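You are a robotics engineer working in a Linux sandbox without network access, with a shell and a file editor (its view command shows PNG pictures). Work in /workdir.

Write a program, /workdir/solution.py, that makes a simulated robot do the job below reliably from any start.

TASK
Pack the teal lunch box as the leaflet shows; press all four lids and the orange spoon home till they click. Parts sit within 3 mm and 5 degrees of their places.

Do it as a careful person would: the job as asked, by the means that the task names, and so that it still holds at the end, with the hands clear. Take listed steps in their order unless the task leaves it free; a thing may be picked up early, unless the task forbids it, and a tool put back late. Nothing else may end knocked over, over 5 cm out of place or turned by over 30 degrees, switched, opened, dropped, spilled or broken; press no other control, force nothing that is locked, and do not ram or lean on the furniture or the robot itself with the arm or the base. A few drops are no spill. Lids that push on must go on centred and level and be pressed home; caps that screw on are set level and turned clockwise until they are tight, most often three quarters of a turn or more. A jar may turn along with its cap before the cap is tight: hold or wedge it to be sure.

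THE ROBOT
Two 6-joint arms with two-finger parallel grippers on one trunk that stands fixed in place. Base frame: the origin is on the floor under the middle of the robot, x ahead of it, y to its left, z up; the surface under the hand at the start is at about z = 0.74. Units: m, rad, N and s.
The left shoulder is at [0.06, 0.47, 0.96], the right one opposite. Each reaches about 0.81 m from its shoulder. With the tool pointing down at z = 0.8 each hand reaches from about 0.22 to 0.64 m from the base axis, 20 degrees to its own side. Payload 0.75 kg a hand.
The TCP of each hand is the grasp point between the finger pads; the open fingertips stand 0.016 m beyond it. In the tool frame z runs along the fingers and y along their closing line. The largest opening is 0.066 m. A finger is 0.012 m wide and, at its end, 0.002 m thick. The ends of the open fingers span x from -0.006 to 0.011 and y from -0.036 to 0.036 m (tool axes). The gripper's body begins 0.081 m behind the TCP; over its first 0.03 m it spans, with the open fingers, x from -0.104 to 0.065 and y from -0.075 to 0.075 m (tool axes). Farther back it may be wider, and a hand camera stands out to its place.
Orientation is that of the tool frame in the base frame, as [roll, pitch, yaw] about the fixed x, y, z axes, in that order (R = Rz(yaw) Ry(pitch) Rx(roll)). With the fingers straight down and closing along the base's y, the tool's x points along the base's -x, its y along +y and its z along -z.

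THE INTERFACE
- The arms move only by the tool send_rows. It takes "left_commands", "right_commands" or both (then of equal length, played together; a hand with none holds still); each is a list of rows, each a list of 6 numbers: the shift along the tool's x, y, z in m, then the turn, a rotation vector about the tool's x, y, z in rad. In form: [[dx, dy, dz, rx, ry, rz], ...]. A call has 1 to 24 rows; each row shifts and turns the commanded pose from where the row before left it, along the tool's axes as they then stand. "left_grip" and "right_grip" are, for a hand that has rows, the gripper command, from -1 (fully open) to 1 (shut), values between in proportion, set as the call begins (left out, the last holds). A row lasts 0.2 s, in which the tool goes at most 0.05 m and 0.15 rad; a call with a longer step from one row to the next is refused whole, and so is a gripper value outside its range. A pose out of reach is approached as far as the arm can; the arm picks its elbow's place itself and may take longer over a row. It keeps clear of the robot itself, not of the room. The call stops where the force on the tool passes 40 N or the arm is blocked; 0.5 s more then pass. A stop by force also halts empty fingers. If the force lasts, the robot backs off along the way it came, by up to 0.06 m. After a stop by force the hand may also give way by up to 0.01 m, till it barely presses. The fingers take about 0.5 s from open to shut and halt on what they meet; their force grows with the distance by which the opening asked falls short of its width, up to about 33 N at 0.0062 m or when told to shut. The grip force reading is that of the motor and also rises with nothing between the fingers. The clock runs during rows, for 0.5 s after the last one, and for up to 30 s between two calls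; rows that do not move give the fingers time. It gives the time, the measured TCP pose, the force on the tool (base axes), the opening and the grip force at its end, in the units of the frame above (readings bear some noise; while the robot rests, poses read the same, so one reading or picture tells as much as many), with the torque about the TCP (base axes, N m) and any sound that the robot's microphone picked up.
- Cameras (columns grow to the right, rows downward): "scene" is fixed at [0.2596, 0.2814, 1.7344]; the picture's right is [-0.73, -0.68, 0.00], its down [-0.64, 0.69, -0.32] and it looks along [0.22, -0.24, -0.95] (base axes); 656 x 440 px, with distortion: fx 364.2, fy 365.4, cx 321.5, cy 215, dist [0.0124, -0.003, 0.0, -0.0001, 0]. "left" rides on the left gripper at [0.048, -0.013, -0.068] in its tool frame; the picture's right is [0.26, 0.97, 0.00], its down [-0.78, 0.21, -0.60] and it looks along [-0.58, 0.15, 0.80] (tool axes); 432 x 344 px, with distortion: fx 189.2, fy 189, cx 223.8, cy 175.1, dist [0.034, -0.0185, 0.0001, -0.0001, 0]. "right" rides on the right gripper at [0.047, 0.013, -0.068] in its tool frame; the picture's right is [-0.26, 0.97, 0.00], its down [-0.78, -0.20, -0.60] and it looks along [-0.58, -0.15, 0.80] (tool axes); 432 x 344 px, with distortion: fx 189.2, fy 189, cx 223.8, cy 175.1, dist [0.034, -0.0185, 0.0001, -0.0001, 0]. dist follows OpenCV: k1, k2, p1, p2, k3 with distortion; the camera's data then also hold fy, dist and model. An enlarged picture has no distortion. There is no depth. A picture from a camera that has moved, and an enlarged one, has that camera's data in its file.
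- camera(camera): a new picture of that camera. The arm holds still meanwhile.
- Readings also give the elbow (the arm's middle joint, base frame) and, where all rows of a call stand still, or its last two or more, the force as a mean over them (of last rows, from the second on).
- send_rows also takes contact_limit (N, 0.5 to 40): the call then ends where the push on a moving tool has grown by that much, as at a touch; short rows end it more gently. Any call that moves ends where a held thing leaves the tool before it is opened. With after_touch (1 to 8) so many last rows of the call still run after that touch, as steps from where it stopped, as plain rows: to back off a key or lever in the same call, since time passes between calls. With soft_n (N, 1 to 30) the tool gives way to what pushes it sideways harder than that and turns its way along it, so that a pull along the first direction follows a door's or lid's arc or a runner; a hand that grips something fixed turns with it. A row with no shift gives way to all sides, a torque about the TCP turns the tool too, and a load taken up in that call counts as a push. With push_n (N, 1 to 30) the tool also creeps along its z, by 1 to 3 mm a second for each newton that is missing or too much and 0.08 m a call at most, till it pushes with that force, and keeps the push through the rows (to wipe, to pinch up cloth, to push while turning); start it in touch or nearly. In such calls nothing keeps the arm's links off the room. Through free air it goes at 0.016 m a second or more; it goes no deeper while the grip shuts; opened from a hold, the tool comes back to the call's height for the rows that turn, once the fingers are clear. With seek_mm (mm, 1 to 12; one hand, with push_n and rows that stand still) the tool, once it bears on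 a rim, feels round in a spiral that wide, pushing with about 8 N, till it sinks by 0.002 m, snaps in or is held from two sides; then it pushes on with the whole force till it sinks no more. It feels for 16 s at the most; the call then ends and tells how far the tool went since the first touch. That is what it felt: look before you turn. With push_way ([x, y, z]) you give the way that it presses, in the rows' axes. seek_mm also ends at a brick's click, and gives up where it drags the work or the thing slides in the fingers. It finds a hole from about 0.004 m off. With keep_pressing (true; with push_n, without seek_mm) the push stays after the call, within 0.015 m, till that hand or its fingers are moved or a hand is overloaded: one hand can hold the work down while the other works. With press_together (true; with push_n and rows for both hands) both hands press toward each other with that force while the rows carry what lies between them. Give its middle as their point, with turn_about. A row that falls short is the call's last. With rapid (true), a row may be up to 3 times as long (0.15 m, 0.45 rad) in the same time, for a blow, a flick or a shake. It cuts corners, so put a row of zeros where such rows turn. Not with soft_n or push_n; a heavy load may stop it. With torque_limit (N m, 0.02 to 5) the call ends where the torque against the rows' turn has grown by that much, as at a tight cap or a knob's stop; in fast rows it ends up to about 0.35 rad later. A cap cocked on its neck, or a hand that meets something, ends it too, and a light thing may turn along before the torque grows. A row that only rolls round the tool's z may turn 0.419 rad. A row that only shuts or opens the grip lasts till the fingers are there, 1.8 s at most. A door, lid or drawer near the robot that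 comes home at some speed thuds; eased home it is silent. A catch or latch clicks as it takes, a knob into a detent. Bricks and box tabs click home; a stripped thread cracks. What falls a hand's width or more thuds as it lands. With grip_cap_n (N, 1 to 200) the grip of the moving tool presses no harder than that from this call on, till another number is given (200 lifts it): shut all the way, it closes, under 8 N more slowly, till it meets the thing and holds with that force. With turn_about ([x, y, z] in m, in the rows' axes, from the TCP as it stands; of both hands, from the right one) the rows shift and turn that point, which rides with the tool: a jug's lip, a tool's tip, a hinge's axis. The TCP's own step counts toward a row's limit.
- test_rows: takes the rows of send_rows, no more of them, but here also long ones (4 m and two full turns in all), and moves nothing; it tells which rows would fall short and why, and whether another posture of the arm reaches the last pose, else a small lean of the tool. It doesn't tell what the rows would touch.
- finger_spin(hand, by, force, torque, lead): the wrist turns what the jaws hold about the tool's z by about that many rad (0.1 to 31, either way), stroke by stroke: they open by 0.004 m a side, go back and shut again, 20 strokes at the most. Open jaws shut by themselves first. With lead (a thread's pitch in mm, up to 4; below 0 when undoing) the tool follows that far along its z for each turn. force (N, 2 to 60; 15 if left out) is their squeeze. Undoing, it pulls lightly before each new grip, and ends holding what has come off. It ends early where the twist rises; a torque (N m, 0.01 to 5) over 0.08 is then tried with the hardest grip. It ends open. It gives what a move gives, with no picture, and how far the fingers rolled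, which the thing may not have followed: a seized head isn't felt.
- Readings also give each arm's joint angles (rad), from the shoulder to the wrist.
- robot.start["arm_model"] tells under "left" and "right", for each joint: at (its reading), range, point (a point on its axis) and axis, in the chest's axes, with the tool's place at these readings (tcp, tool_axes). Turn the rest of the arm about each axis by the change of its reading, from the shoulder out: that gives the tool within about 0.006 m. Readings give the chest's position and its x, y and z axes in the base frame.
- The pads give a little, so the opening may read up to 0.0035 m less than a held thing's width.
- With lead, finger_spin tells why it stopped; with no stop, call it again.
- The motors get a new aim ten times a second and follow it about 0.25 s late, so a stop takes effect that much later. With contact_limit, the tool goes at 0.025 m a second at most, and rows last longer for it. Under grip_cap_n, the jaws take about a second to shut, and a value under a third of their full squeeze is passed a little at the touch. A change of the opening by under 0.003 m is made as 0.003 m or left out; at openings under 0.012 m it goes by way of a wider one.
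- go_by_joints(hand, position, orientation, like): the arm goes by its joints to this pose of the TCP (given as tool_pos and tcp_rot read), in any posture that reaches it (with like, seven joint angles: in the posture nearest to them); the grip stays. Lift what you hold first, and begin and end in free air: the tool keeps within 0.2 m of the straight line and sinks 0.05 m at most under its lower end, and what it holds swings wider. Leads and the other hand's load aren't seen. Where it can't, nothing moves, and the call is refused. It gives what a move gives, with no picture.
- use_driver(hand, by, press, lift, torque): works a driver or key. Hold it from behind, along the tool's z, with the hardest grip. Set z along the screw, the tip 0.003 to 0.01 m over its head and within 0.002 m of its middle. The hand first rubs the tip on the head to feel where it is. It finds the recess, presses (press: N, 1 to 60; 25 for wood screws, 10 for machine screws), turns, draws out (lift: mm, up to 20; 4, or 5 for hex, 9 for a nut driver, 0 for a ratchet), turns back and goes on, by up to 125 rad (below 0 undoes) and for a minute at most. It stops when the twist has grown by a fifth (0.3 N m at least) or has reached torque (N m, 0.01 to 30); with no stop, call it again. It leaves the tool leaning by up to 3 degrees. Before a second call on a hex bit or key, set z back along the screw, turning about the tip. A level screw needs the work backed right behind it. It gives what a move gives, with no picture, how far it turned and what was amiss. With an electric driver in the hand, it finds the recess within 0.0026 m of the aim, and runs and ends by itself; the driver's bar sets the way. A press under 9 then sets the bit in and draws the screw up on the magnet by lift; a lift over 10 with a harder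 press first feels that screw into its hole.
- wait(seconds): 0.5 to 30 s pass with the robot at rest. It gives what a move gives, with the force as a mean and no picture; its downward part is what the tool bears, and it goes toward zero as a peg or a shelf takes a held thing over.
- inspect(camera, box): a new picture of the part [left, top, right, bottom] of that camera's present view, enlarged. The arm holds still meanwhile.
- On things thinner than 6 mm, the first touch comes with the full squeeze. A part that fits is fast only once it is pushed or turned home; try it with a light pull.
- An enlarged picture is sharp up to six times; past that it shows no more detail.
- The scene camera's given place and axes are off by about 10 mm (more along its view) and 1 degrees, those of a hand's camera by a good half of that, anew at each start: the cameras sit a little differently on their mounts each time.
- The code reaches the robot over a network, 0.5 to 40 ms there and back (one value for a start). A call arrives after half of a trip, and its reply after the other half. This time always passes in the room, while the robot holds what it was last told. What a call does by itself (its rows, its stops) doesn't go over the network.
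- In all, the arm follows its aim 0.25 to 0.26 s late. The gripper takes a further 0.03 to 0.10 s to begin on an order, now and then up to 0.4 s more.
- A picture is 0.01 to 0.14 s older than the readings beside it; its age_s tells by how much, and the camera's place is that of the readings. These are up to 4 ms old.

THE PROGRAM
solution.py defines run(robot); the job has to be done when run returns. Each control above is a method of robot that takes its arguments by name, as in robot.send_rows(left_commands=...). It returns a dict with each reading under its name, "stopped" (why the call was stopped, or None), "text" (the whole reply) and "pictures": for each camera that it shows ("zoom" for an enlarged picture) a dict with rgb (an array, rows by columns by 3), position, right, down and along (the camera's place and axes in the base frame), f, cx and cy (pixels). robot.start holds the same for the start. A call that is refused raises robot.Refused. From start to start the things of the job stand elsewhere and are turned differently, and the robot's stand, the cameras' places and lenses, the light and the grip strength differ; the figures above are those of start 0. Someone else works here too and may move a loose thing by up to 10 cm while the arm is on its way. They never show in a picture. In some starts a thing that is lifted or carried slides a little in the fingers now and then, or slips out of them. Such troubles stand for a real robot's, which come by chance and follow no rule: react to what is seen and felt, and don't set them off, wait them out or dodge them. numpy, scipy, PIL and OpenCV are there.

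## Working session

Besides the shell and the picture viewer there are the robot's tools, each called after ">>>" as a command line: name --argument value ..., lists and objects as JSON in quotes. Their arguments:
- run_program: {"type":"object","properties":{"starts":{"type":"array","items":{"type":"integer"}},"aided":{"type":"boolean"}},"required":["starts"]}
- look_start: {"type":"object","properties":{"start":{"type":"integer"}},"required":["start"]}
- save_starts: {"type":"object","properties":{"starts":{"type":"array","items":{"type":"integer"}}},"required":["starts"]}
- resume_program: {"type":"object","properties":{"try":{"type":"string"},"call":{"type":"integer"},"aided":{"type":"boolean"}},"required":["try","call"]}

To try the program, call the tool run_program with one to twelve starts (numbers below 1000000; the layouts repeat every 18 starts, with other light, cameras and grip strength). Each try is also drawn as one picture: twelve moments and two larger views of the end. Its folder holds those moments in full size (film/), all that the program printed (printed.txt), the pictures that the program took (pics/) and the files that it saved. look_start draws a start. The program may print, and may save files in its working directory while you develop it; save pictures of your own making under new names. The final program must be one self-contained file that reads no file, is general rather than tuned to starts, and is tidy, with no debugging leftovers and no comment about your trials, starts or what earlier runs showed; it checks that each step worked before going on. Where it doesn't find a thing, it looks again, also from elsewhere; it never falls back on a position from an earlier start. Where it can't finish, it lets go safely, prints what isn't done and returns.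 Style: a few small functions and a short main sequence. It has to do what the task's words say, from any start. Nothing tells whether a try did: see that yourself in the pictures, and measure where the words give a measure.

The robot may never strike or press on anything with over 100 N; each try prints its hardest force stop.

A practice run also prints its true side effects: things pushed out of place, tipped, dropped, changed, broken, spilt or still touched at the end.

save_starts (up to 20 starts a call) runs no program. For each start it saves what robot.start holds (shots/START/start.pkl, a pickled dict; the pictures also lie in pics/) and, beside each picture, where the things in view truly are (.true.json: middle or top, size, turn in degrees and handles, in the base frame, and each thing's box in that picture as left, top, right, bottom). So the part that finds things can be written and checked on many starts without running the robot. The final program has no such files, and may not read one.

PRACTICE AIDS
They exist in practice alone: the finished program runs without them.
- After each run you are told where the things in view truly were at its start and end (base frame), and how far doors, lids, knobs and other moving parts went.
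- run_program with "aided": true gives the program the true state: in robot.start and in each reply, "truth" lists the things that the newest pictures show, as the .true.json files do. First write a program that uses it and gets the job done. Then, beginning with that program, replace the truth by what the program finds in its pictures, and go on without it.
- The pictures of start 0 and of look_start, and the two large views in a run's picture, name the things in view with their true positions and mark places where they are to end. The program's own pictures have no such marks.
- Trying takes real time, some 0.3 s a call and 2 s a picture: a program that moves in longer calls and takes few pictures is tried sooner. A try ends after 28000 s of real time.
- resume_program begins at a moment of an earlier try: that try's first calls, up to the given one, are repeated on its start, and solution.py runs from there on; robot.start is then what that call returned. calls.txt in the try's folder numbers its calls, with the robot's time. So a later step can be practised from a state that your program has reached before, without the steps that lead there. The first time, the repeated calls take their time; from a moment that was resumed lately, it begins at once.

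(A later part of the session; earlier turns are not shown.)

>>> run_program --starts '[148,149,150,151,152,153,154,155,156,157,158,159]' --aided true

```text
start 148: the program ran to its end; ended at 1899 s after 1177 calls; force stops 0; side effects: none; picture: runs/042_start148/film.png
truly, at the start (base frame, m): teal lunch box middle [0.501, 0.148, 0.769], turned -34.0 degrees; long divider middle [0.498, -0.137, 0.767], turned -89.0 degrees; short divider middle [0.553, -0.076, 0.767], turned -89.0 degrees; short divider middle [0.556, -0.196, 0.767], turned -89.0 degrees; green guacamole pot middle [0.587, 0.34, 0.764], turned -4.0 degrees; red salsa pot middle [0.588, 0.488, 0.764], turned 21.0 degrees; yellow queso pot middle [0.57, 0.41, 0.764], turned 0.0 degrees; foil burrito middle [0.4, 0.455, 0.762], turned -90.0 degrees; foil burrito middle [0.325, 0.455, 0.762], turned -90.0 degrees; blue ice pack middle [0.315, 0.342, 0.766], turned 0.0 degrees; mandarin middle [0.402, 0.342, 0.762], turned 0.0 degrees; green pot lid middle [0.486, 0.41, 0.749], turned 0.0 degrees; red pot lid middle [0.486, 0.334, 0.749], turned 0.0 degrees; yellow pot lid middle [0.486, 0.486, 0.749], turned 0.0 degrees; lunch box lid middle [0.335, -0.141, 0.757], turned -89.0 degrees; orange spoon middle [0.454, -0.139, 0.749], turned -89.0 degrees
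truly, at the end (base frame, m): teal lunch box middle [0.372, 0.141, 0.769], turned -55.0 degrees; long divider middle [0.381, 0.146, 0.767], turned -55.0 degrees; short divider middle [0.367, 0.091, 0.767], turned -146.0 degrees; short divider middle [0.349, 0.117, 0.767], turned -146.0 degrees; green guacamole pot middle [0.589, 0.34, 0.764], turned -4.0 degrees; red salsa pot middle [0.589, 0.488, 0.764], turned 21.0 degrees; yellow queso pot middle [0.572, 0.41, 0.764], turned 0.0 degrees; foil burrito middle [0.331, 0.178, 0.762], turned -54.0 degrees; foil burrito middle [0.296, 0.152, 0.762], turned -56.0 degrees; blue ice pack middle [0.492, 0.451, 0.777], turned -100.0 degrees; mandarin middle [0.388, 0.059, 0.762], turned -121.0 degrees; green pot lid middle [0.52, 0.411, 0.749], turned 3.0 degrees; red pot lid middle [0.487, 0.334, 0.749], turned 0.0 degrees; yellow pot lid middle [0.49, 0.486, 0.749], turned 0.0 degrees; lunch box lid middle [0.336, -0.141, 0.757], turned -89.0 degrees; orange spoon middle [0.455, -0.138, 0.749], turned -89.0 degrees

start 149: the program ran to its end; ended at 2016 s after 1269 calls; force stops 0; side effects: none; picture: runs/042_start149/film.png
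truly, at the start (base frame, m): teal lunch box middle [0.522, 0.01, 0.769], turned -91.0 degrees; long divider middle [0.56, -0.289, 0.767], turned -86.0 degrees; short divider middle [0.613, -0.225, 0.767], turned -86.0 degrees; short divider middle [0.62, -0.345, 0.767], turned -86.0 degrees; green guacamole pot middle [0.62, 0.184, 0.764], turned 0.0 degrees; red salsa pot middle [0.62, 0.336, 0.764], turned 0.0 degrees; yellow queso pot middle [0.62, 0.26, 0.764], turned 0.0 degrees; foil burrito middle [0.45, 0.305, 0.762], turned -90.0 degrees; foil burrito middle [0.388, 0.301, 0.762], turned -74.0 degrees; blue ice pack middle [0.384, 0.194, 0.766], turned 118.0 degrees; mandarin middle [0.452, 0.192, 0.762], turned 0.0 degrees; green pot lid middle [0.536, 0.26, 0.749], turned 0.0 degrees; red pot lid middle [0.536, 0.184, 0.749], turned 0.0 degrees; yellow pot lid middle [0.536, 0.336, 0.749], turned 0.0 degrees; lunch box lid middle [0.397, -0.299, 0.757], turned -86.0 degrees; orange spoon middle [0.516, -0.292, 0.749], turned -86.0 degrees
truly, at the end (base frame, m): teal lunch box middle [0.379, 0.028, 0.769], turned -91.0 degrees; long divider middle [0.39, 0.028, 0.767], turned -91.0 degrees; short divider middle [0.346, -0.01, 0.767], turned 180.0 degrees; short divider middle [0.347, 0.022, 0.767], turned 180.0 degrees; green guacamole pot middle [0.621, 0.184, 0.764], turned 0.0 degrees; red salsa pot middle [0.621, 0.336, 0.764], turned 0.0 degrees; yellow queso pot middle [0.621, 0.26, 0.764], turned 0.0 degrees; foil burrito middle [0.365, 0.08, 0.762], turned -92.0 degrees; foil burrito middle [0.327, 0.083, 0.762], turned -90.0 degrees; blue ice pack middle [0.48, 0.315, 0.754], turned -116.0 degrees; mandarin middle [0.345, -0.049, 0.762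], turned -81.0 degrees; green pot lid middle [0.545, 0.256, 0.749], turned 2.0 degrees; red pot lid middle [0.537, 0.184, 0.749], turned 0.0 degrees; yellow pot lid middle [0.554, 0.334, 0.749], turned 0.0 degrees; lunch box lid middle [0.398, -0.299, 0.757], turned -86.0 degrees; orange spoon middle [0.517, -0.292, 0.749], turned -86.0 degrees

start 150: the program ran to its end; ended at 2171 s after 1307 calls; force stops 0; side effects: none; picture: runs/042_start150/film.png
truly, at the start (base frame, m): teal lunch box middle [0.475, -0.005, 0.769], turned -90.0 degrees; long divider middle [0.52, -0.29, 0.767], turned -94.0 degrees; short divider middle [0.581, -0.234, 0.767], turned -94.0 degrees; short divider middle [0.573, -0.354, 0.767], turned -94.0 degrees; green guacamole pot middle [0.587, 0.172, 0.764], turned -136.0 degrees; red salsa pot middle [0.57, 0.336, 0.764], turned 0.0 degrees; yellow queso pot middle [0.57, 0.26, 0.764], turned 0.0 degrees; foil burrito middle [0.4, 0.305, 0.762], turned -90.0 degrees; foil burrito middle [0.302, 0.302, 0.762], turned -114.0 degrees; blue ice pack middle [0.315, 0.192, 0.766], turned 0.0 degrees; mandarin middle [0.402, 0.192, 0.762], turned 0.0 degrees; green pot lid middle [0.486, 0.26, 0.749], turned 0.0 degrees; red pot lid middle [0.486, 0.184, 0.749], turned 0.0 degrees; yellow pot lid middle [0.486, 0.336, 0.749], turned 0.0 degrees; lunch box lid middle [0.358, -0.278, 0.757], turned -94.0 degrees; orange spoon middle [0.476, -0.287, 0.749], turned -94.0 degrees
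truly, at the end (base frame, m): teal lunch box middle [0.332, 0.003, 0.769], turned -98.0 degrees; long divider middle [0.342, 0.002, 0.767], turned -98.0 degrees; short divider middle [0.294, -0.03, 0.767], turned 173.0 degrees; short divider middle [0.298, 0.002, 0.767], turned 173.0 degrees; green guacamole pot middle [0.587, 0.172, 0.764], turned -136.0 degrees; red salsa pot middle [0.57, 0.336, 0.764], turned 0.0 degrees; yellow queso pot middle [0.57, 0.26, 0.764], turned 0.0 degrees; foil burrito middle [0.326, 0.059, 0.762], turned -96.0 degrees; foil burrito middle [0.287, 0.065, 0.762], turned -96.0 degrees; blue ice pack middle [0.296, -0.012, 0.766], turned 172.0 degrees; mandarin middle [0.306, -0.059, 0.767], turned -61.0 degrees; green pot lid middle [0.486, 0.26, 0.749], turned 0.0 degrees; red pot lid middle [0.486, 0.184, 0.749], turned 0.0 degrees; yellow pot lid middle [0.492, 0.342, 0.749], turned 5.0 degrees; lunch box lid middle [0.358, -0.278, 0.757], turned -94.0 degrees; orange spoon middle [0.477, -0.287, 0.749], turned -94.0 degrees

start 151: the program ran to its end; ended at 1463 s after 872 calls; force stops 0; side effects: none; picture: runs/042_start151/film.png
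truly, at the start (base frame, m): teal lunch box middle [0.47, -0.015, 0.769], turned 19.0 degrees; long divider middle [0.524, -0.283, 0.767], turned -87.0 degrees; short divider middle [0.578, -0.221, 0.767], turned -87.0 degrees; short divider middle [0.583, -0.341, 0.767], turned -87.0 degrees; green guacamole pot middle [0.573, 0.176, 0.764], turned 5.0 degrees; red salsa pot middle [0.561, 0.328, 0.764], turned 5.0 degrees; yellow queso pot middle [0.567, 0.252, 0.764], turned 5.0 degrees; foil burrito middle [0.394, 0.283, 0.762], turned -85.0 degrees; foil burrito middle [0.319, 0.277, 0.762], turned -85.0 degrees; blue ice pack middle [0.308, 0.171, 0.766], turned -32.0 degrees; mandarin middle [0.405, 0.171, 0.762], turned 5.0 degrees; green pot lid middle [0.484, 0.245, 0.749], turned 5.0 degrees; red pot lid middle [0.49, 0.169, 0.749], turned 5.0 degrees; yellow pot lid middle [0.478, 0.321, 0.749], turned 5.0 degrees; lunch box lid middle [0.361, -0.291, 0.757], turned -87.0 degrees; orange spoon middle [0.48, -0.286, 0.749], turned -87.0 degrees
truly, at the end (base frame, m): teal lunch box middle [0.344, -0.013, 0.769], turned 96.0 degrees; long divider middle [0.333, -0.014, 0.767], turned 96.0 degrees; short divider middle [0.372, 0.028, 0.767], turned -174.0 degrees; short divider middle [0.375, -0.004, 0.767], turned -174.0 degrees; green guacamole pot middle [0.573, 0.176, 0.764], turned 4.0 degrees; red salsa pot middle [0.562, 0.328, 0.764], turned 4.0 degrees; yellow queso pot middle [0.567, 0.252, 0.764], turned 4.0 degrees; foil burrito middle [0.357, -0.063, 0.762], turned 96.0 degrees; foil burrito middle [0.403, -0.061, 0.762], turned 96.0 degrees; blue ice pack middle [0.492, 0.251, 0.765], turned 35.0 degrees; mandarin middle [0.366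, 0.066, 0.762], turned -5.0 degrees; green pot lid middle [0.484, 0.245, 0.749], turned 4.0 degrees; red pot lid middle [0.489, 0.17, 0.749], turned 4.0 degrees; yellow pot lid middle [0.478, 0.322, 0.749], turned 4.0 degrees; lunch box lid middle [0.363, -0.291, 0.757], turned -87.0 degrees; orange spoon middle [0.482, -0.286, 0.749], turned -87.0 degrees

start 152: the program ran to its end; ended at 2574 s after 1582 calls; force stops 0; side effects: none; picture: runs/042_start152/film.png
truly, at the start (base frame, m): teal lunch box middle [0.531, 0.094, 0.769], turned -101.0 degrees; long divider middle [0.551, -0.193, 0.767], turned -92.0 degrees; short divider middle [0.61, -0.135, 0.767], turned -92.0 degrees; short divider middle [0.606, -0.255, 0.767], turned -92.0 degrees; green guacamole pot middle [0.629, 0.271, 0.764], turned -72.0 degrees; red salsa pot middle [0.611, 0.432, 0.764], turned 0.0 degrees; yellow queso pot middle [0.611, 0.356, 0.764], turned 0.0 degrees; foil burrito middle [0.439, 0.416, 0.762], turned 98.0 degrees; foil burrito middle [0.352, 0.363, 0.762], turned -135.0 degrees; blue ice pack middle [0.357, 0.287, 0.766], turned 0.0 degrees; mandarin middle [0.444, 0.288, 0.762], turned 0.0 degrees; green pot lid middle [0.527, 0.356, 0.749], turned 0.0 degrees; red pot lid middle [0.528, 0.28, 0.749], turned 0.0 degrees; yellow pot lid middle [0.527, 0.432, 0.749], turned 0.0 degrees; lunch box lid middle [0.388, -0.187, 0.757], turned -92.0 degrees; orange spoon middle [0.507, -0.191, 0.749], turned -92.0 degrees
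truly, at the end (base frame, m): teal lunch box middle [0.383, 0.021, 0.769], turned -87.0 degrees; long divider middle [0.394, 0.021, 0.767], turned -87.0 degrees; short divider middle [0.353, -0.019, 0.767], turned -177.0 degrees; short divider middle [0.352, 0.012, 0.767], turned -177.0 degrees; green guacamole pot middle [0.63, 0.271, 0.764], turned -72.0 degrees; red salsa pot middle [0.612, 0.432, 0.764], turned 0.0 degrees; yellow queso pot middle [0.612, 0.356, 0.764], turned 0.0 degrees; foil burrito middle [0.366, 0.071, 0.762], turned 93.0 degrees; foil burrito middle [0.328, 0.074, 0.762], turned -88.0 degrees; blue ice pack middle [0.354, -0.001, 0.766], turned 178.0 degrees; mandarin middle [0.354, -0.058, 0.762], turned -23.0 degrees; green pot lid middle [0.56, 0.363, 0.749], turned 7.0 degrees; red pot lid middle [0.528, 0.28, 0.749], turned 0.0 degrees; yellow pot lid middle [0.537, 0.433, 0.749], turned -4.0 degrees; lunch box lid middle [0.4, -0.226, 0.757], turned -88.0 degrees; orange spoon middle [0.519, -0.221, 0.749], turned -88.0 degrees

start 153: the program ran to its end; ended at 2019 s after 1205 calls; force stops 0; side effects: none; picture: runs/042_start153/film.png
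truly, at the start (base frame, m): teal lunch box middle [0.483, 0.003, 0.769], turned -92.0 degrees; long divider middle [0.52, -0.293, 0.767], turned -92.0 degrees; short divider middle [0.579, -0.235, 0.767], turned -92.0 degrees; short divider middle [0.575, -0.355, 0.767], turned -92.0 degrees; green guacamole pot middle [0.576, 0.175, 0.764], turned -1.0 degrees; red salsa pot middle [0.579, 0.327, 0.764], turned -1.0 degrees; yellow queso pot middle [0.578, 0.251, 0.764], turned -1.0 degrees; foil burrito middle [0.409, 0.3, 0.762], turned -91.0 degrees; foil burrito middle [0.316, 0.274, 0.762], turned -126.0 degrees; blue ice pack middle [0.322, 0.188, 0.766], turned -1.0 degrees; mandarin middle [0.409, 0.187, 0.762], turned -1.0 degrees; green pot lid middle [0.494, 0.253, 0.749], turned -1.0 degrees; red pot lid middle [0.492, 0.177, 0.749], turned -1.0 degrees; yellow pot lid middle [0.495, 0.329, 0.749], turned -1.0 degrees; lunch box lid middle [0.357, -0.288, 0.757], turned -92.0 degrees; orange spoon middle [0.476, -0.292, 0.749], turned -92.0 degrees
truly, at the end (base frame, m): teal lunch box middle [0.317, 0.012, 0.769], turned -98.0 degrees; long divider middle [0.327, 0.01, 0.767], turned -98.0 degrees; short divider middle [0.279, -0.021, 0.767], turned 172.0 degrees; short divider middle [0.284, 0.01, 0.767], turned 172.0 degrees; green guacamole pot middle [0.577, 0.175, 0.764], turned -1.0 degrees; red salsa pot middle [0.58, 0.327, 0.764], turned -1.0 degrees; yellow queso pot middle [0.578, 0.251, 0.764], turned -1.0 degrees; foil burrito middle [0.309, 0.066, 0.762], turned -97.0 degrees; foil burrito middle [0.273, 0.075, 0.762], turned -95.0 degrees; blue ice pack middle [0.504, 0.253, 0.777], turned -120.0 degrees; mandarin middle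 [0.275, -0.057, 0.762], turned -55.0 degrees; green pot lid middle [0.495, 0.252, 0.749], turned -1.0 degrees; red pot lid middle [0.493, 0.177, 0.749], turned -1.0 degrees; yellow pot lid middle [0.496, 0.329, 0.749], turned -1.0 degrees; lunch box lid middle [0.363, -0.301, 0.757], turned -90.0 degrees; orange spoon middle [0.482, -0.301, 0.749], turned -90.0 degrees

start 154: the program ran to its end; ended at 2458 s after 1477 calls; force stops 0; side effects: none; picture: runs/042_start154/film.png
truly, at the start (base frame, m): teal lunch box middle [0.506, -0.013, 0.769], turned 177.0 degrees; long divider middle [0.507, -0.282, 0.767], turned -94.0 degrees; short divider middle [0.568, -0.225, 0.767], turned -94.0 degrees; short divider middle [0.561, -0.345, 0.767], turned -94.0 degrees; green guacamole pot middle [0.57, 0.176, 0.764], turned 5.0 degrees; red salsa pot middle [0.558, 0.327, 0.764], turned 5.0 degrees; yellow queso pot middle [0.564, 0.251, 0.764], turned 5.0 degrees; foil burrito middle [0.391, 0.283, 0.762], turned -85.0 degrees; foil burrito middle [0.316, 0.277, 0.762], turned -85.0 degrees; blue ice pack middle [0.303, 0.174, 0.766], turned -43.0 degrees; mandarin middle [0.402, 0.17, 0.762], turned 5.0 degrees; green pot lid middle [0.48, 0.245, 0.749], turned 5.0 degrees; red pot lid middle [0.486, 0.169, 0.749], turned 5.0 degrees; yellow pot lid middle [0.474, 0.32, 0.749], turned 5.0 degrees; lunch box lid middle [0.345, -0.272, 0.757], turned -94.0 degrees; orange spoon middle [0.463, -0.279, 0.749], turned -94.0 degrees
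truly, at the end (base frame, m): teal lunch box middle [0.377, -0.016, 0.769], turned 174.0 degrees; long divider middle [0.376, -0.026, 0.767], turned 174.0 degrees; short divider middle [0.343, 0.02, 0.767], turned -96.0 degrees; short divider middle [0.375, 0.017, 0.767], turned -96.0 degrees; green guacamole pot middle [0.57, 0.175, 0.764], turned 5.0 degrees; red salsa pot middle [0.558, 0.327, 0.764], turned 5.0 degrees; yellow queso pot middle [0.564, 0.251, 0.764], turned 5.0 degrees; foil burrito middle [0.432, -0.009, 0.762], turned 173.0 degrees; foil burrito middle [0.434, 0.032, 0.762], turned 170.0 degrees; blue ice pack middle [0.487, 0.247, 0.765], turned 35.0 degrees; mandarin middle [0.304, 0.022, 0.762], turned 40.0 degrees; green pot lid middle [0.48, 0.245, 0.749], turned 5.0 degrees; red pot lid middle [0.486, 0.169, 0.749], turned 5.0 degrees; yellow pot lid middle [0.474, 0.32, 0.749], turned 5.0 degrees; lunch box lid middle [0.345, -0.272, 0.757], turned -94.0 degrees; orange spoon middle [0.463, -0.279, 0.749], turned -94.0 degrees

start 155: the program ran to its end; ended at 1409 s after 908 calls; force stops 0; side effects: none; picture: runs/042_start155/film.png
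truly, at the start (base frame, m): teal lunch box middle [0.475, 0.015, 0.769], turned -3.0 degrees; long divider middle [0.504, -0.286, 0.767], turned -92.0 degrees; short divider middle [0.563, -0.228, 0.767], turned -92.0 degrees; short divider middle [0.559, -0.347, 0.767], turned -92.0 degrees; green guacamole pot middle [0.57, 0.184, 0.764], turned 0.0 degrees; red salsa pot middle [0.569, 0.345, 0.764], turned 122.0 degrees; yellow queso pot middle [0.57, 0.26, 0.764], turned 0.0 degrees; foil burrito middle [0.4, 0.305, 0.762], turned -90.0 degrees; foil burrito middle [0.325, 0.305, 0.762], turned -90.0 degrees; blue ice pack middle [0.315, 0.192, 0.766], turned 0.0 degrees; mandarin middle [0.402, 0.192, 0.762], turned 0.0 degrees; green pot lid middle [0.486, 0.26, 0.749], turned 0.0 degrees; red pot lid middle [0.486, 0.184, 0.749], turned 0.0 degrees; yellow pot lid middle [0.486, 0.336, 0.749], turned 0.0 degrees; lunch box lid middle [0.341, -0.28, 0.757], turned -92.0 degrees; orange spoon middle [0.46, -0.284, 0.749], turned -92.0 degrees
truly, at the end (base frame, m): teal lunch box middle [0.331, -0.007, 0.769], turned -85.0 degrees; long divider middle [0.341, -0.007, 0.767], turned -85.0 degrees; short divider middle [0.302, -0.048, 0.767], turned -175.0 degrees; short divider middle [0.299, -0.016, 0.767], turned -175.0 degrees; green guacamole pot middle [0.57, 0.184, 0.764], turned 0.0 degrees; red salsa pot middle [0.569, 0.345, 0.764], turned 122.0 degrees; yellow queso pot middle [0.57, 0.26, 0.764], turned 0.0 degrees; foil burrito middle [0.312, 0.047, 0.762], turned -85.0 degrees; foil burrito middle [0.271, 0.041, 0.762], turned -86.0 degrees; blue ice pack middle [0.495, 0.264, 0.777], turned -120.0 degrees; mandarin middle [0.305, -0.086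, 0.762], turned -2.0 degrees; green pot lid middle [0.491, 0.258, 0.749], turned 0.0 degrees; red pot lid middle [0.486, 0.184, 0.749], turned 0.0 degrees; yellow pot lid middle [0.512, 0.321, 0.749], turned -1.0 degrees; lunch box lid middle [0.341, -0.28, 0.757], turned -92.0 degrees; orange spoon middle [0.46, -0.284, 0.749], turned -92.0 degrees

start 156: the program ran to its end; ended at 2032 s after 1299 calls; force stops 0; side effects: none; picture: runs/042_start156/film.png
truly, at the start (base frame, m): teal lunch box middle [0.475, 0.045, 0.769], turned -90.0 degrees; long divider middle [0.502, -0.233, 0.767], turned -87.0 degrees; short divider middle [0.555, -0.17, 0.767], turned -87.0 degrees; short divider middle [0.562, -0.29, 0.767], turned -87.0 degrees; green guacamole pot middle [0.576, 0.226, 0.764], turned 0.0 degrees; red salsa pot middle [0.577, 0.378, 0.764], turned 0.0 degrees; yellow queso pot middle [0.576, 0.302, 0.764], turned 0.0 degrees; foil burrito middle [0.425, 0.341, 0.762], turned -83.0 degrees; foil burrito middle [0.312, 0.321, 0.762], turned 120.0 degrees; blue ice pack middle [0.321, 0.236, 0.766], turned 0.0 degrees; mandarin middle [0.408, 0.235, 0.762], turned 0.0 degrees; green pot lid middle [0.492, 0.303, 0.749], turned 0.0 degrees; red pot lid middle [0.492, 0.227, 0.749], turned 0.0 degrees; yellow pot lid middle [0.493, 0.379, 0.749], turned 0.0 degrees; lunch box lid middle [0.339, -0.243, 0.757], turned -87.0 degrees; orange spoon middle [0.458, -0.236, 0.749], turned -87.0 degrees
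truly, at the end (base frame, m): teal lunch box middle [0.318, 0.011, 0.769], turned -89.0 degrees; long divider middle [0.329, 0.011, 0.767], turned -89.0 degrees; short divider middle [0.286, -0.028, 0.767], turned 0.0 degrees; short divider middle [0.286, 0.005, 0.767], turned -180.0 degrees; green guacamole pot middle [0.576, 0.226, 0.764], turned 0.0 degrees; red salsa pot middle [0.577, 0.378, 0.764], turned 0.0 degrees; yellow queso pot middle [0.577, 0.302, 0.764], turned 0.0 degrees; foil burrito middle [0.306, 0.065, 0.762], turned -91.0 degrees; foil burrito middle [0.264, 0.062, 0.762], turned 91.0 degrees; blue ice pack middle [0.288, -0.012, 0.766], turned -7.0 degrees; mandarin middle [0.289, -0.064, 0.762], turned -71.0 degrees; green pot lid middle [0.507, 0.304, 0.749], turned -1.0 degrees; red pot lid middle [0.492, 0.227, 0.749], turned 0.0 degrees; yellow pot lid middle [0.502, 0.378, 0.749], turned -4.0 degrees; lunch box lid middle [0.338, -0.243, 0.757], turned -87.0 degrees; orange spoon middle [0.457, -0.236, 0.749], turned -87.0 degrees

start 157: the program ran to its end; ended at 1575 s after 992 calls; force stops 0; side effects: none; picture: runs/042_start157/film.png
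truly, at the start (base frame, m): teal lunch box middle [0.534, 0.087, 0.769], turned -87.0 degrees; long divider middle [0.562, -0.19, 0.767], turned -86.0 degrees; short divider middle [0.615, -0.126, 0.767], turned -86.0 degrees; short divider middle [0.623, -0.246, 0.767], turned -86.0 degrees; green guacamole pot middle [0.636, 0.271, 0.764], turned -2.0 degrees; red salsa pot middle [0.642, 0.422, 0.764], turned -2.0 degrees; yellow queso pot middle [0.639, 0.346, 0.764], turned -2.0 degrees; foil burrito middle [0.471, 0.399, 0.762], turned -92.0 degrees; foil burrito middle [0.396, 0.402, 0.762], turned -92.0 degrees; blue ice pack middle [0.388, 0.309, 0.766], turned -154.0 degrees; mandarin middle [0.469, 0.286, 0.762], turned -2.0 degrees; green pot lid middle [0.555, 0.35, 0.749], turned -2.0 degrees; red pot lid middle [0.552, 0.274, 0.749], turned -2.0 degrees; yellow pot lid middle [0.559, 0.426, 0.749], turned -2.0 degrees; lunch box lid middle [0.4, -0.2, 0.757], turned -86.0 degrees; orange spoon middle [0.518, -0.193, 0.749], turned -86.0 degrees
truly, at the end (base frame, m): teal lunch box middle [0.39, 0.056, 0.769], turned -87.0 degrees; long divider middle [0.401, 0.056, 0.767], turned -87.0 degrees; short divider middle [0.36, 0.016, 0.767], turned -177.0 degrees; short divider middle [0.359, 0.048, 0.767], turned -177.0 degrees; green guacamole pot middle [0.636, 0.271, 0.764], turned -2.0 degrees; red salsa pot middle [0.643, 0.422, 0.764], turned -2.0 degrees; yellow queso pot middle [0.639, 0.346, 0.764], turned -2.0 degrees; foil burrito middle [0.372, 0.11, 0.762], turned -86.0 degrees; foil burrito middle [0.334, 0.106, 0.762], turned -84.0 degrees; blue ice pack middle [0.392, 0.301, 0.754], turned -154.0 degrees; mandarin middle [0.362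, -0.023, 0.762], turned -100.0 degrees; green pot lid middle [0.555, 0.35, 0.749], turned -2.0 degrees; red pot lid middle [0.552, 0.274, 0.749], turned -2.0 degrees; yellow pot lid middle [0.559, 0.426, 0.749], turned -2.0 degrees; lunch box lid middle [0.397, -0.202, 0.757], turned -86.0 degrees; orange spoon middle [0.515, -0.194, 0.749], turned -86.0 degrees

start 158: the program ran to its end; ended at 2137 s after 1237 calls; force stops 0; side effects: none; picture: runs/042_start158/film.png
truly, at the start (base frame, m): teal lunch box middle [0.486, -0.003, 0.769], turned 170.0 degrees; long divider middle [0.519, -0.284, 0.767], turned -89.0 degrees; short divider middle [0.574, -0.223, 0.767], turned -89.0 degrees; short divider middle [0.577, -0.343, 0.767], turned -89.0 degrees; green guacamole pot middle [0.565, 0.173, 0.764], turned 3.0 degrees; red salsa pot middle [0.581, 0.336, 0.764], turned 0.0 degrees; yellow queso pot middle [0.581, 0.26, 0.764], turned 0.0 degrees; foil burrito middle [0.411, 0.305, 0.762], turned -90.0 degrees; foil burrito middle [0.336, 0.305, 0.762], turned -90.0 degrees; blue ice pack middle [0.326, 0.192, 0.766], turned 0.0 degrees; mandarin middle [0.413, 0.192, 0.762], turned 0.0 degrees; green pot lid middle [0.497, 0.26, 0.749], turned 0.0 degrees; red pot lid middle [0.497, 0.184, 0.749], turned 0.0 degrees; yellow pot lid middle [0.497, 0.336, 0.749], turned 0.0 degrees; lunch box lid middle [0.356, -0.288, 0.757], turned -89.0 degrees; orange spoon middle [0.475, -0.285, 0.749], turned -89.0 degrees
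truly, at the end (base frame, m): teal lunch box middle [0.362, -0.018, 0.769], turned -178.0 degrees; long divider middle [0.362, -0.029, 0.767], turned -178.0 degrees; short divider middle [0.323, 0.014, 0.767], turned -88.0 degrees; short divider middle [0.355, 0.014, 0.767], turned -88.0 degrees; green guacamole pot middle [0.565, 0.173, 0.764], turned 3.0 degrees; red salsa pot middle [0.581, 0.336, 0.764], turned 0.0 degrees; yellow queso pot middle [0.581, 0.26, 0.764], turned 0.0 degrees; foil burrito middle [0.417, -0.004, 0.762], turned 3.0 degrees; foil burrito middle [0.416, 0.036, 0.762], turned 2.0 degrees; blue ice pack middle [0.504, 0.26, 0.777], turned -120.0 degrees; mandarin middle [0.286, 0.011, 0.762], turned 44.0 degrees; green pot lid middle [0.497, 0.26, 0.749], turned 0.0 degrees; red pot lid middle [0.498, 0.184, 0.749], turned 0.0 degrees; yellow pot lid middle [0.497, 0.336, 0.749], turned 0.0 degrees; lunch box lid middle [0.358, -0.288, 0.757], turned -89.0 degrees; orange spoon middle [0.477, -0.285, 0.749], turned -89.0 degrees

start 159: the program ran to its end; ended at 2551 s after 1560 calls; force stops 0; side effects: none; picture: runs/042_start159/film.png
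truly, at the start (base frame, m): teal lunch box middle [0.492, -0.014, 0.769], turned 169.0 degrees; long divider middle [0.511, -0.294, 0.767], turned -96.0 degrees; short divider middle [0.574, -0.241, 0.767], turned -96.0 degrees; short divider middle [0.561, -0.36, 0.767], turned -96.0 degrees; green guacamole pot middle [0.562, 0.171, 0.764], turned 2.0 degrees; red salsa pot middle [0.57, 0.329, 0.764], turned 169.0 degrees; yellow queso pot middle [0.56, 0.247, 0.764], turned 2.0 degrees; foil burrito middle [0.381, 0.265, 0.762], turned 146.0 degrees; foil burrito middle [0.279, 0.266, 0.762], turned 85.0 degrees; blue ice pack middle [0.307, 0.17, 0.766], turned 2.0 degrees; mandarin middle [0.394, 0.173, 0.762], turned 2.0 degrees; green pot lid middle [0.476, 0.244, 0.749], turned 2.0 degrees; red pot lid middle [0.479, 0.168, 0.749], turned 2.0 degrees; yellow pot lid middle [0.473, 0.32, 0.749], turned 2.0 degrees; lunch box lid middle [0.349, -0.276, 0.757], turned -96.0 degrees; orange spoon middle [0.467, -0.29, 0.749], turned -96.0 degrees
truly, at the end (base frame, m): teal lunch box middle [0.396, 0.03, 0.769], turned 172.0 degrees; long divider middle [0.394, 0.023, 0.767], turned 170.0 degrees; short divider middle [0.59, -0.233, 0.755], turned -96.0 degrees; short divider middle [0.576, -0.361, 0.755], turned 84.0 degrees; green guacamole pot middle [0.563, 0.172, 0.764], turned 2.0 degrees; red salsa pot middle [0.571, 0.329, 0.764], turned 169.0 degrees; yellow queso pot middle [0.56, 0.248, 0.764], turned 2.0 degrees; foil burrito middle [0.449, 0.034, 0.762], turned 171.0 degrees; foil burrito middle [0.455, 0.073, 0.762], turned -10.0 degrees; blue ice pack middle [0.378, 0.065, 0.766], turned 81.0 degrees; mandarin middle [0.327, 0.074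, 0.762], turned -6.0 degrees; green pot lid middle [0.481, 0.241, 0.749], turned 2.0 degrees; red pot lid middle [0.479, 0.169, 0.749], turned 2.0 degrees; yellow pot lid middle [0.474, 0.321, 0.749], turned 2.0 degrees; lunch box lid middle [0.348, -0.276, 0.757], turned -96.0 degrees; orange spoon middle [0.466, -0.289, 0.749], turned -96.0 degrees
```

```bash
cd /workdir; ./tr 042 1000
```

```text
== 042_start148 [1178 1898 3019] 147 long divider|did not go down on to its seat; 263 short divider|did not go down on to its seat; 332 short divider|did not go down on to its seat; 393 foil burrito|slipped (made); 460 foil burrito|slipped (made); 486 blue ice pack|slipped (made); 561 blue ice pack|did not go down on to its seat; 640 blue ice pack|did not go down on to its seat; 716 blue ice pack|did not go down on to its seat; 793 blue ice pack|did not go down on to its seat; 855 blue ice pack|no grip reaches both the thing and its place; 871 blue ice pack|no grip reaches both the thing and its place; 979 blue ice pack|did not go down on to its seat; 1013 blue ice pack|its place can't be reached as it is held; 1037 blue ice pack|did not go down on to its seat; 1038 blue ice pack|its place can't be reached as it is held; 1060 blue ice pack|did not go down on to its seat; 
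== 042_start149 [1270 2015 2879] 137 short divider|did not go down on to its seat; 365 foil burrito|does not go home; 457 foil burrito|the held thing left the to; 488 foil burrito|slipped (made); 503 foil burrito|no grip reaches both the thing and its place; 561 blue ice pack|slipped (made); 636 blue ice pack|did not go down on to its seat; 675 blue ice pack|its place can't be reached as it is held; 754 blue ice pack|did not go down on to its seat; 794 blue ice pack|its place can't be reached as it is held; 839 blue ice pack|has slid in the fingers; 917 blue ice pack|did not go down on to its seat; 989 blue ice pack|its place can't be reached as it is held; 1007 blue ice pack|did not go down on to its seat; 1012 blue ice pack|its place can't be reached as it is held; 1030 blue ice pack|did not go down on to its seat; 1049 blue ice pack|did not go down on to its seat; 1133 mandarin|the fingers did not get down to the teal lunch box; 1163 mandarin|the fingers did not get down to the teal lunch box; 1181 mandarin|the fin
== 042_start150 [1308 2171 2990] 50 long divider|the teal lunch box is not where it was; 96 long divider|did not go down on to its seat; 232 foil burrito|lay against something, and has to be laid flat first; 416 foil burrito|does not go home; 521 foil burrito|does not go home; 546 foil burrito|the fingers did not get down to the teal lunch box; 671 foil burrito|does not go home; 839 blue ice pack|slipped (made); 916 blue ice pack|did not go down on to its seat; 1159 mandarin|does not go home; 1179 mandarin|the fingers did not get down to the teal lunch box; 1184 mandarin|is not where it was; 1196 mandarin|no grip reaches both the thing and its place; 1208 mandarin|no grip reaches both the thing and its place; 1223 mandarin|no grip reaches both the thing and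 its place; 1235 mandarin|no grip reaches both the thing and its place; 1250 mandarin|no grip reaches both the thing and its place; 1262 mandarin|no grip reaches both the thing and its place; 1277 mandarin|no grip reaches both the thing and its place; 1289 mandarin|
== 042_start151 [873 1462 2178] 227 foil burrito|has slid in the fingers; 281 foil burrito|slipped (made); 303 foil burrito|the fingers did not get down to the teal lunch box; 328 blue ice pack|slipped (made); 399 blue ice pack|did not go down on to its seat; 424 blue ice pack|is not where it was; 456 blue ice pack|is not to be found; 493 blue ice pack|is not to be found; 541 blue ice pack|is not where it was; 586 blue ice pack|is not where it was; 636 blue ice pack|is not where it was; 677 blue ice pack|is not to be found; 714 blue ice pack|is not to be found; 751 blue ice pack|is not to be found; 788 blue ice pack|is not to be found; 
== 042_start152 [1583 2573 3600] 211 foil burrito|lay against something, and has to be laid flat first; 442 foil burrito|does not go home; 556 foil burrito|does not go home; 573 foil burrito|the fingers did not get down to the teal lunch box; 615 foil burrito|the fingers did not get down to the teal lunch box; 635 foil burrito|the fingers did not get down to the teal lunch box; 652 foil burrito|the fingers did not get down to the teal lunch box; 669 foil burrito|the fingers did not get down to the teal lunch box; 686 foil burrito|the fingers did not get down to the teal lunch box; 704 foil burrito|the fingers did not get down to the teal lunch box; 728 foil burrito|the fingers did not get down to the teal lunch box; 749 foil burrito|lay against something, and has to be laid flat first; 843 blue ice pack|slipped (made); 918 blue ice pack|did not go down on to its seat; 1002 blue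 ice pack|did not go down on to its seat; 1029 blue ice pack|the fingers did not get down to the blue ice pack; 1126 blue ice pack|did not go d
== 042_start153 [1206 2018 2754] 209 foil burrito|lay against something, and has to be laid flat first; 371 foil burrito|does not go home; 443 foil burrito|the fingers did not get down to the teal lunch box; 483 foil burrito|the fingers did not get down to the teal lunch box; 527 foil burrito|the fingers did not get down to the teal lunch box; 545 foil burrito|the fingers did not get down to the teal lunch box; 563 foil burrito|the fingers did not get down to the teal lunch box; 581 foil burrito|the fingers did not get down to the teal lunch box; 626 foil burrito|the fingers did not get down to the teal lunch box; 647 foil burrito|the fingers did not get down to the teal lunch box; 787 blue ice pack|slipped (made); 895 blue ice pack|did not go down on to its seat; 932 blue ice pack|no grip reaches both the thing and its place; 950 blue ice pack|no grip reaches both the thing and its place; 965 blue ice pack|no grip reaches both the thing and its place; 980 blue ice pack|no grip reaches both the thing and its place; 99
== 042_start154 [1478 2458 3208] 363 foil burrito|does not go home; 489 foil burrito|does not go home; 617 foil burrito|does not go home; 731 foil burrito|does not go home; 842 foil burrito|does not go home; 954 blue ice pack|slipped (made); 1035 blue ice pack|did not go down on to its seat; 1069 blue ice pack|no grip reaches both the thing and its place; 1106 blue ice pack|is not to be found; 1137 blue ice pack|no grip reaches both the thing and its place; 1168 blue ice pack|no grip reaches both the thing and its place; 1205 blue ice pack|no grip reaches both the thing and its place; 1242 blue ice pack|is not to be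 found; 1279 blue ice pack|is not to be found; 1316 blue ice pack|is not to be found; 1353 blue ice pack|is not to be found; 1390 blue ice pack|is not to be found; 
== 042_start155 [909 1408 2023] 219 foil burrito|slipped (made); 249 foil burrito|slipped (made); 264 foil burrito|no grip reaches both the thing and its place; 276 foil burrito|no grip reaches both the thing and its place; 288 foil burrito|no grip reaches both the thing and its place; 300 foil burrito|no grip reaches both the thing and its place; 312 foil burrito|no grip reaches both the thing and its place; 324 foil burrito|no grip reaches both the thing and its place; 336 foil burrito|no grip reaches both the thing and its place; 348 foil burrito|no grip reaches both the thing and its place; 360 foil burrito|no grip reaches both the thing and its place; 372 foil burrito|no grip reaches both the thing and its place; 384 foil burrito|no grip reaches both the thing and its place; 400 blue ice pack|slipped (made); 495 blue ice pack|did not go down on to its seat; 576 blue ice pack|did not go down on to its seat; 594 blue ice pack|is not to be found; 615 blue ice pack|is not to be found; 633 blue ice pack|is not to be 
== 042_start156 [1300 2031 2837] 340 foil burrito|does not go home; 452 foil burrito|does not go home; 531 foil burrito|slipped (made); 557 blue ice pack|slipped (made); 629 blue ice pack|did not go down on to its seat; 708 blue ice pack|did not go down on to its seat; 853 blue ice pack|does not go home; 953 blue ice pack|does not go home; 1050 blue ice pack|does not go home; 1156 blue ice pack|does not go home; 
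== 042_start157 [993 1574 2086] 350 foil burrito|does not go home; 461 foil burrito|does not go home; 571 foil burrito|does not go home; 703 blue ice pack|slipped (made); 719 blue ice pack|no grip reaches both the thing and its place; 734 blue ice pack|no grip reaches both the thing and its place; 749 blue ice pack|no grip reaches both the thing and its place; 764 blue ice pack|no grip reaches both the thing and its place; 779 blue ice pack|no grip reaches both the thing and its place; 794 blue ice pack|no grip reaches both the thing and its place; 809 blue ice pack|no grip reaches both the thing and its place; 824 blue ice pack|no grip reaches both the thing and its place; 839 blue ice pack|no grip reaches both the thing and its place; 854 blue ice pack|no grip reaches both the thing and its place; 869 blue ice pack|no grip reaches both the thing and its place; 939 mandarin|the fingers did not get down to the teal lunch box; 
== 042_start158 [1238 2136 2834] 374 foil burrito|does not go home; 510 foil burrito|does not go home; 569 foil burrito|the fingers did not get down to the teal lunch box; 699 blue ice pack|slipped (made); 744 blue ice pack|its place can't be reached as it is held; 818 blue ice pack|did not go down on to its seat; 836 blue ice pack|is not to be found; 873 blue ice pack|is not to be found; 910 blue ice pack|is not to be found; 947 blue ice pack|is not to be found; 984 blue ice pack|is not to be found; 1021 blue ice pack|is not to be found; 1058 blue ice pack|is not to be found; 1095 blue ice pack|is not to be found; 1132 blue ice pack|is not to be found; 
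== 042_start159 [1561 2550 4009] 137 short divider|did not go down on to its seat; 172 short divider|did not go down on to its seat; 194 short divider|did not go down on to its seat; 259 short divider|did not go down on to its seat; 278 short divider|did not go down on to its seat; 308 short divider|did not go down on to its seat; 328 short divider|did not go down on to its seat; 365 short divider|is not where it was; 403 short divider|is not where it was; 441 short divider|is not where it was; 479 short divider|is not where it was; 517 short divider|is not where it was; 548 short divider|did not go down on to its seat; 584 short divider|did not go down on to its seat; 607 short divider|did not go down on to its seat; 664 short divider|did not go down on to its seat; 685 short divider|did not go down on to its seat; 706 short divider|did not go down on to its seat; 725 short divider|did not go down on to its seat; 754 short divider|did not go down on to its seat; 780 short divider|did not go down on to its seat; 802 s
```

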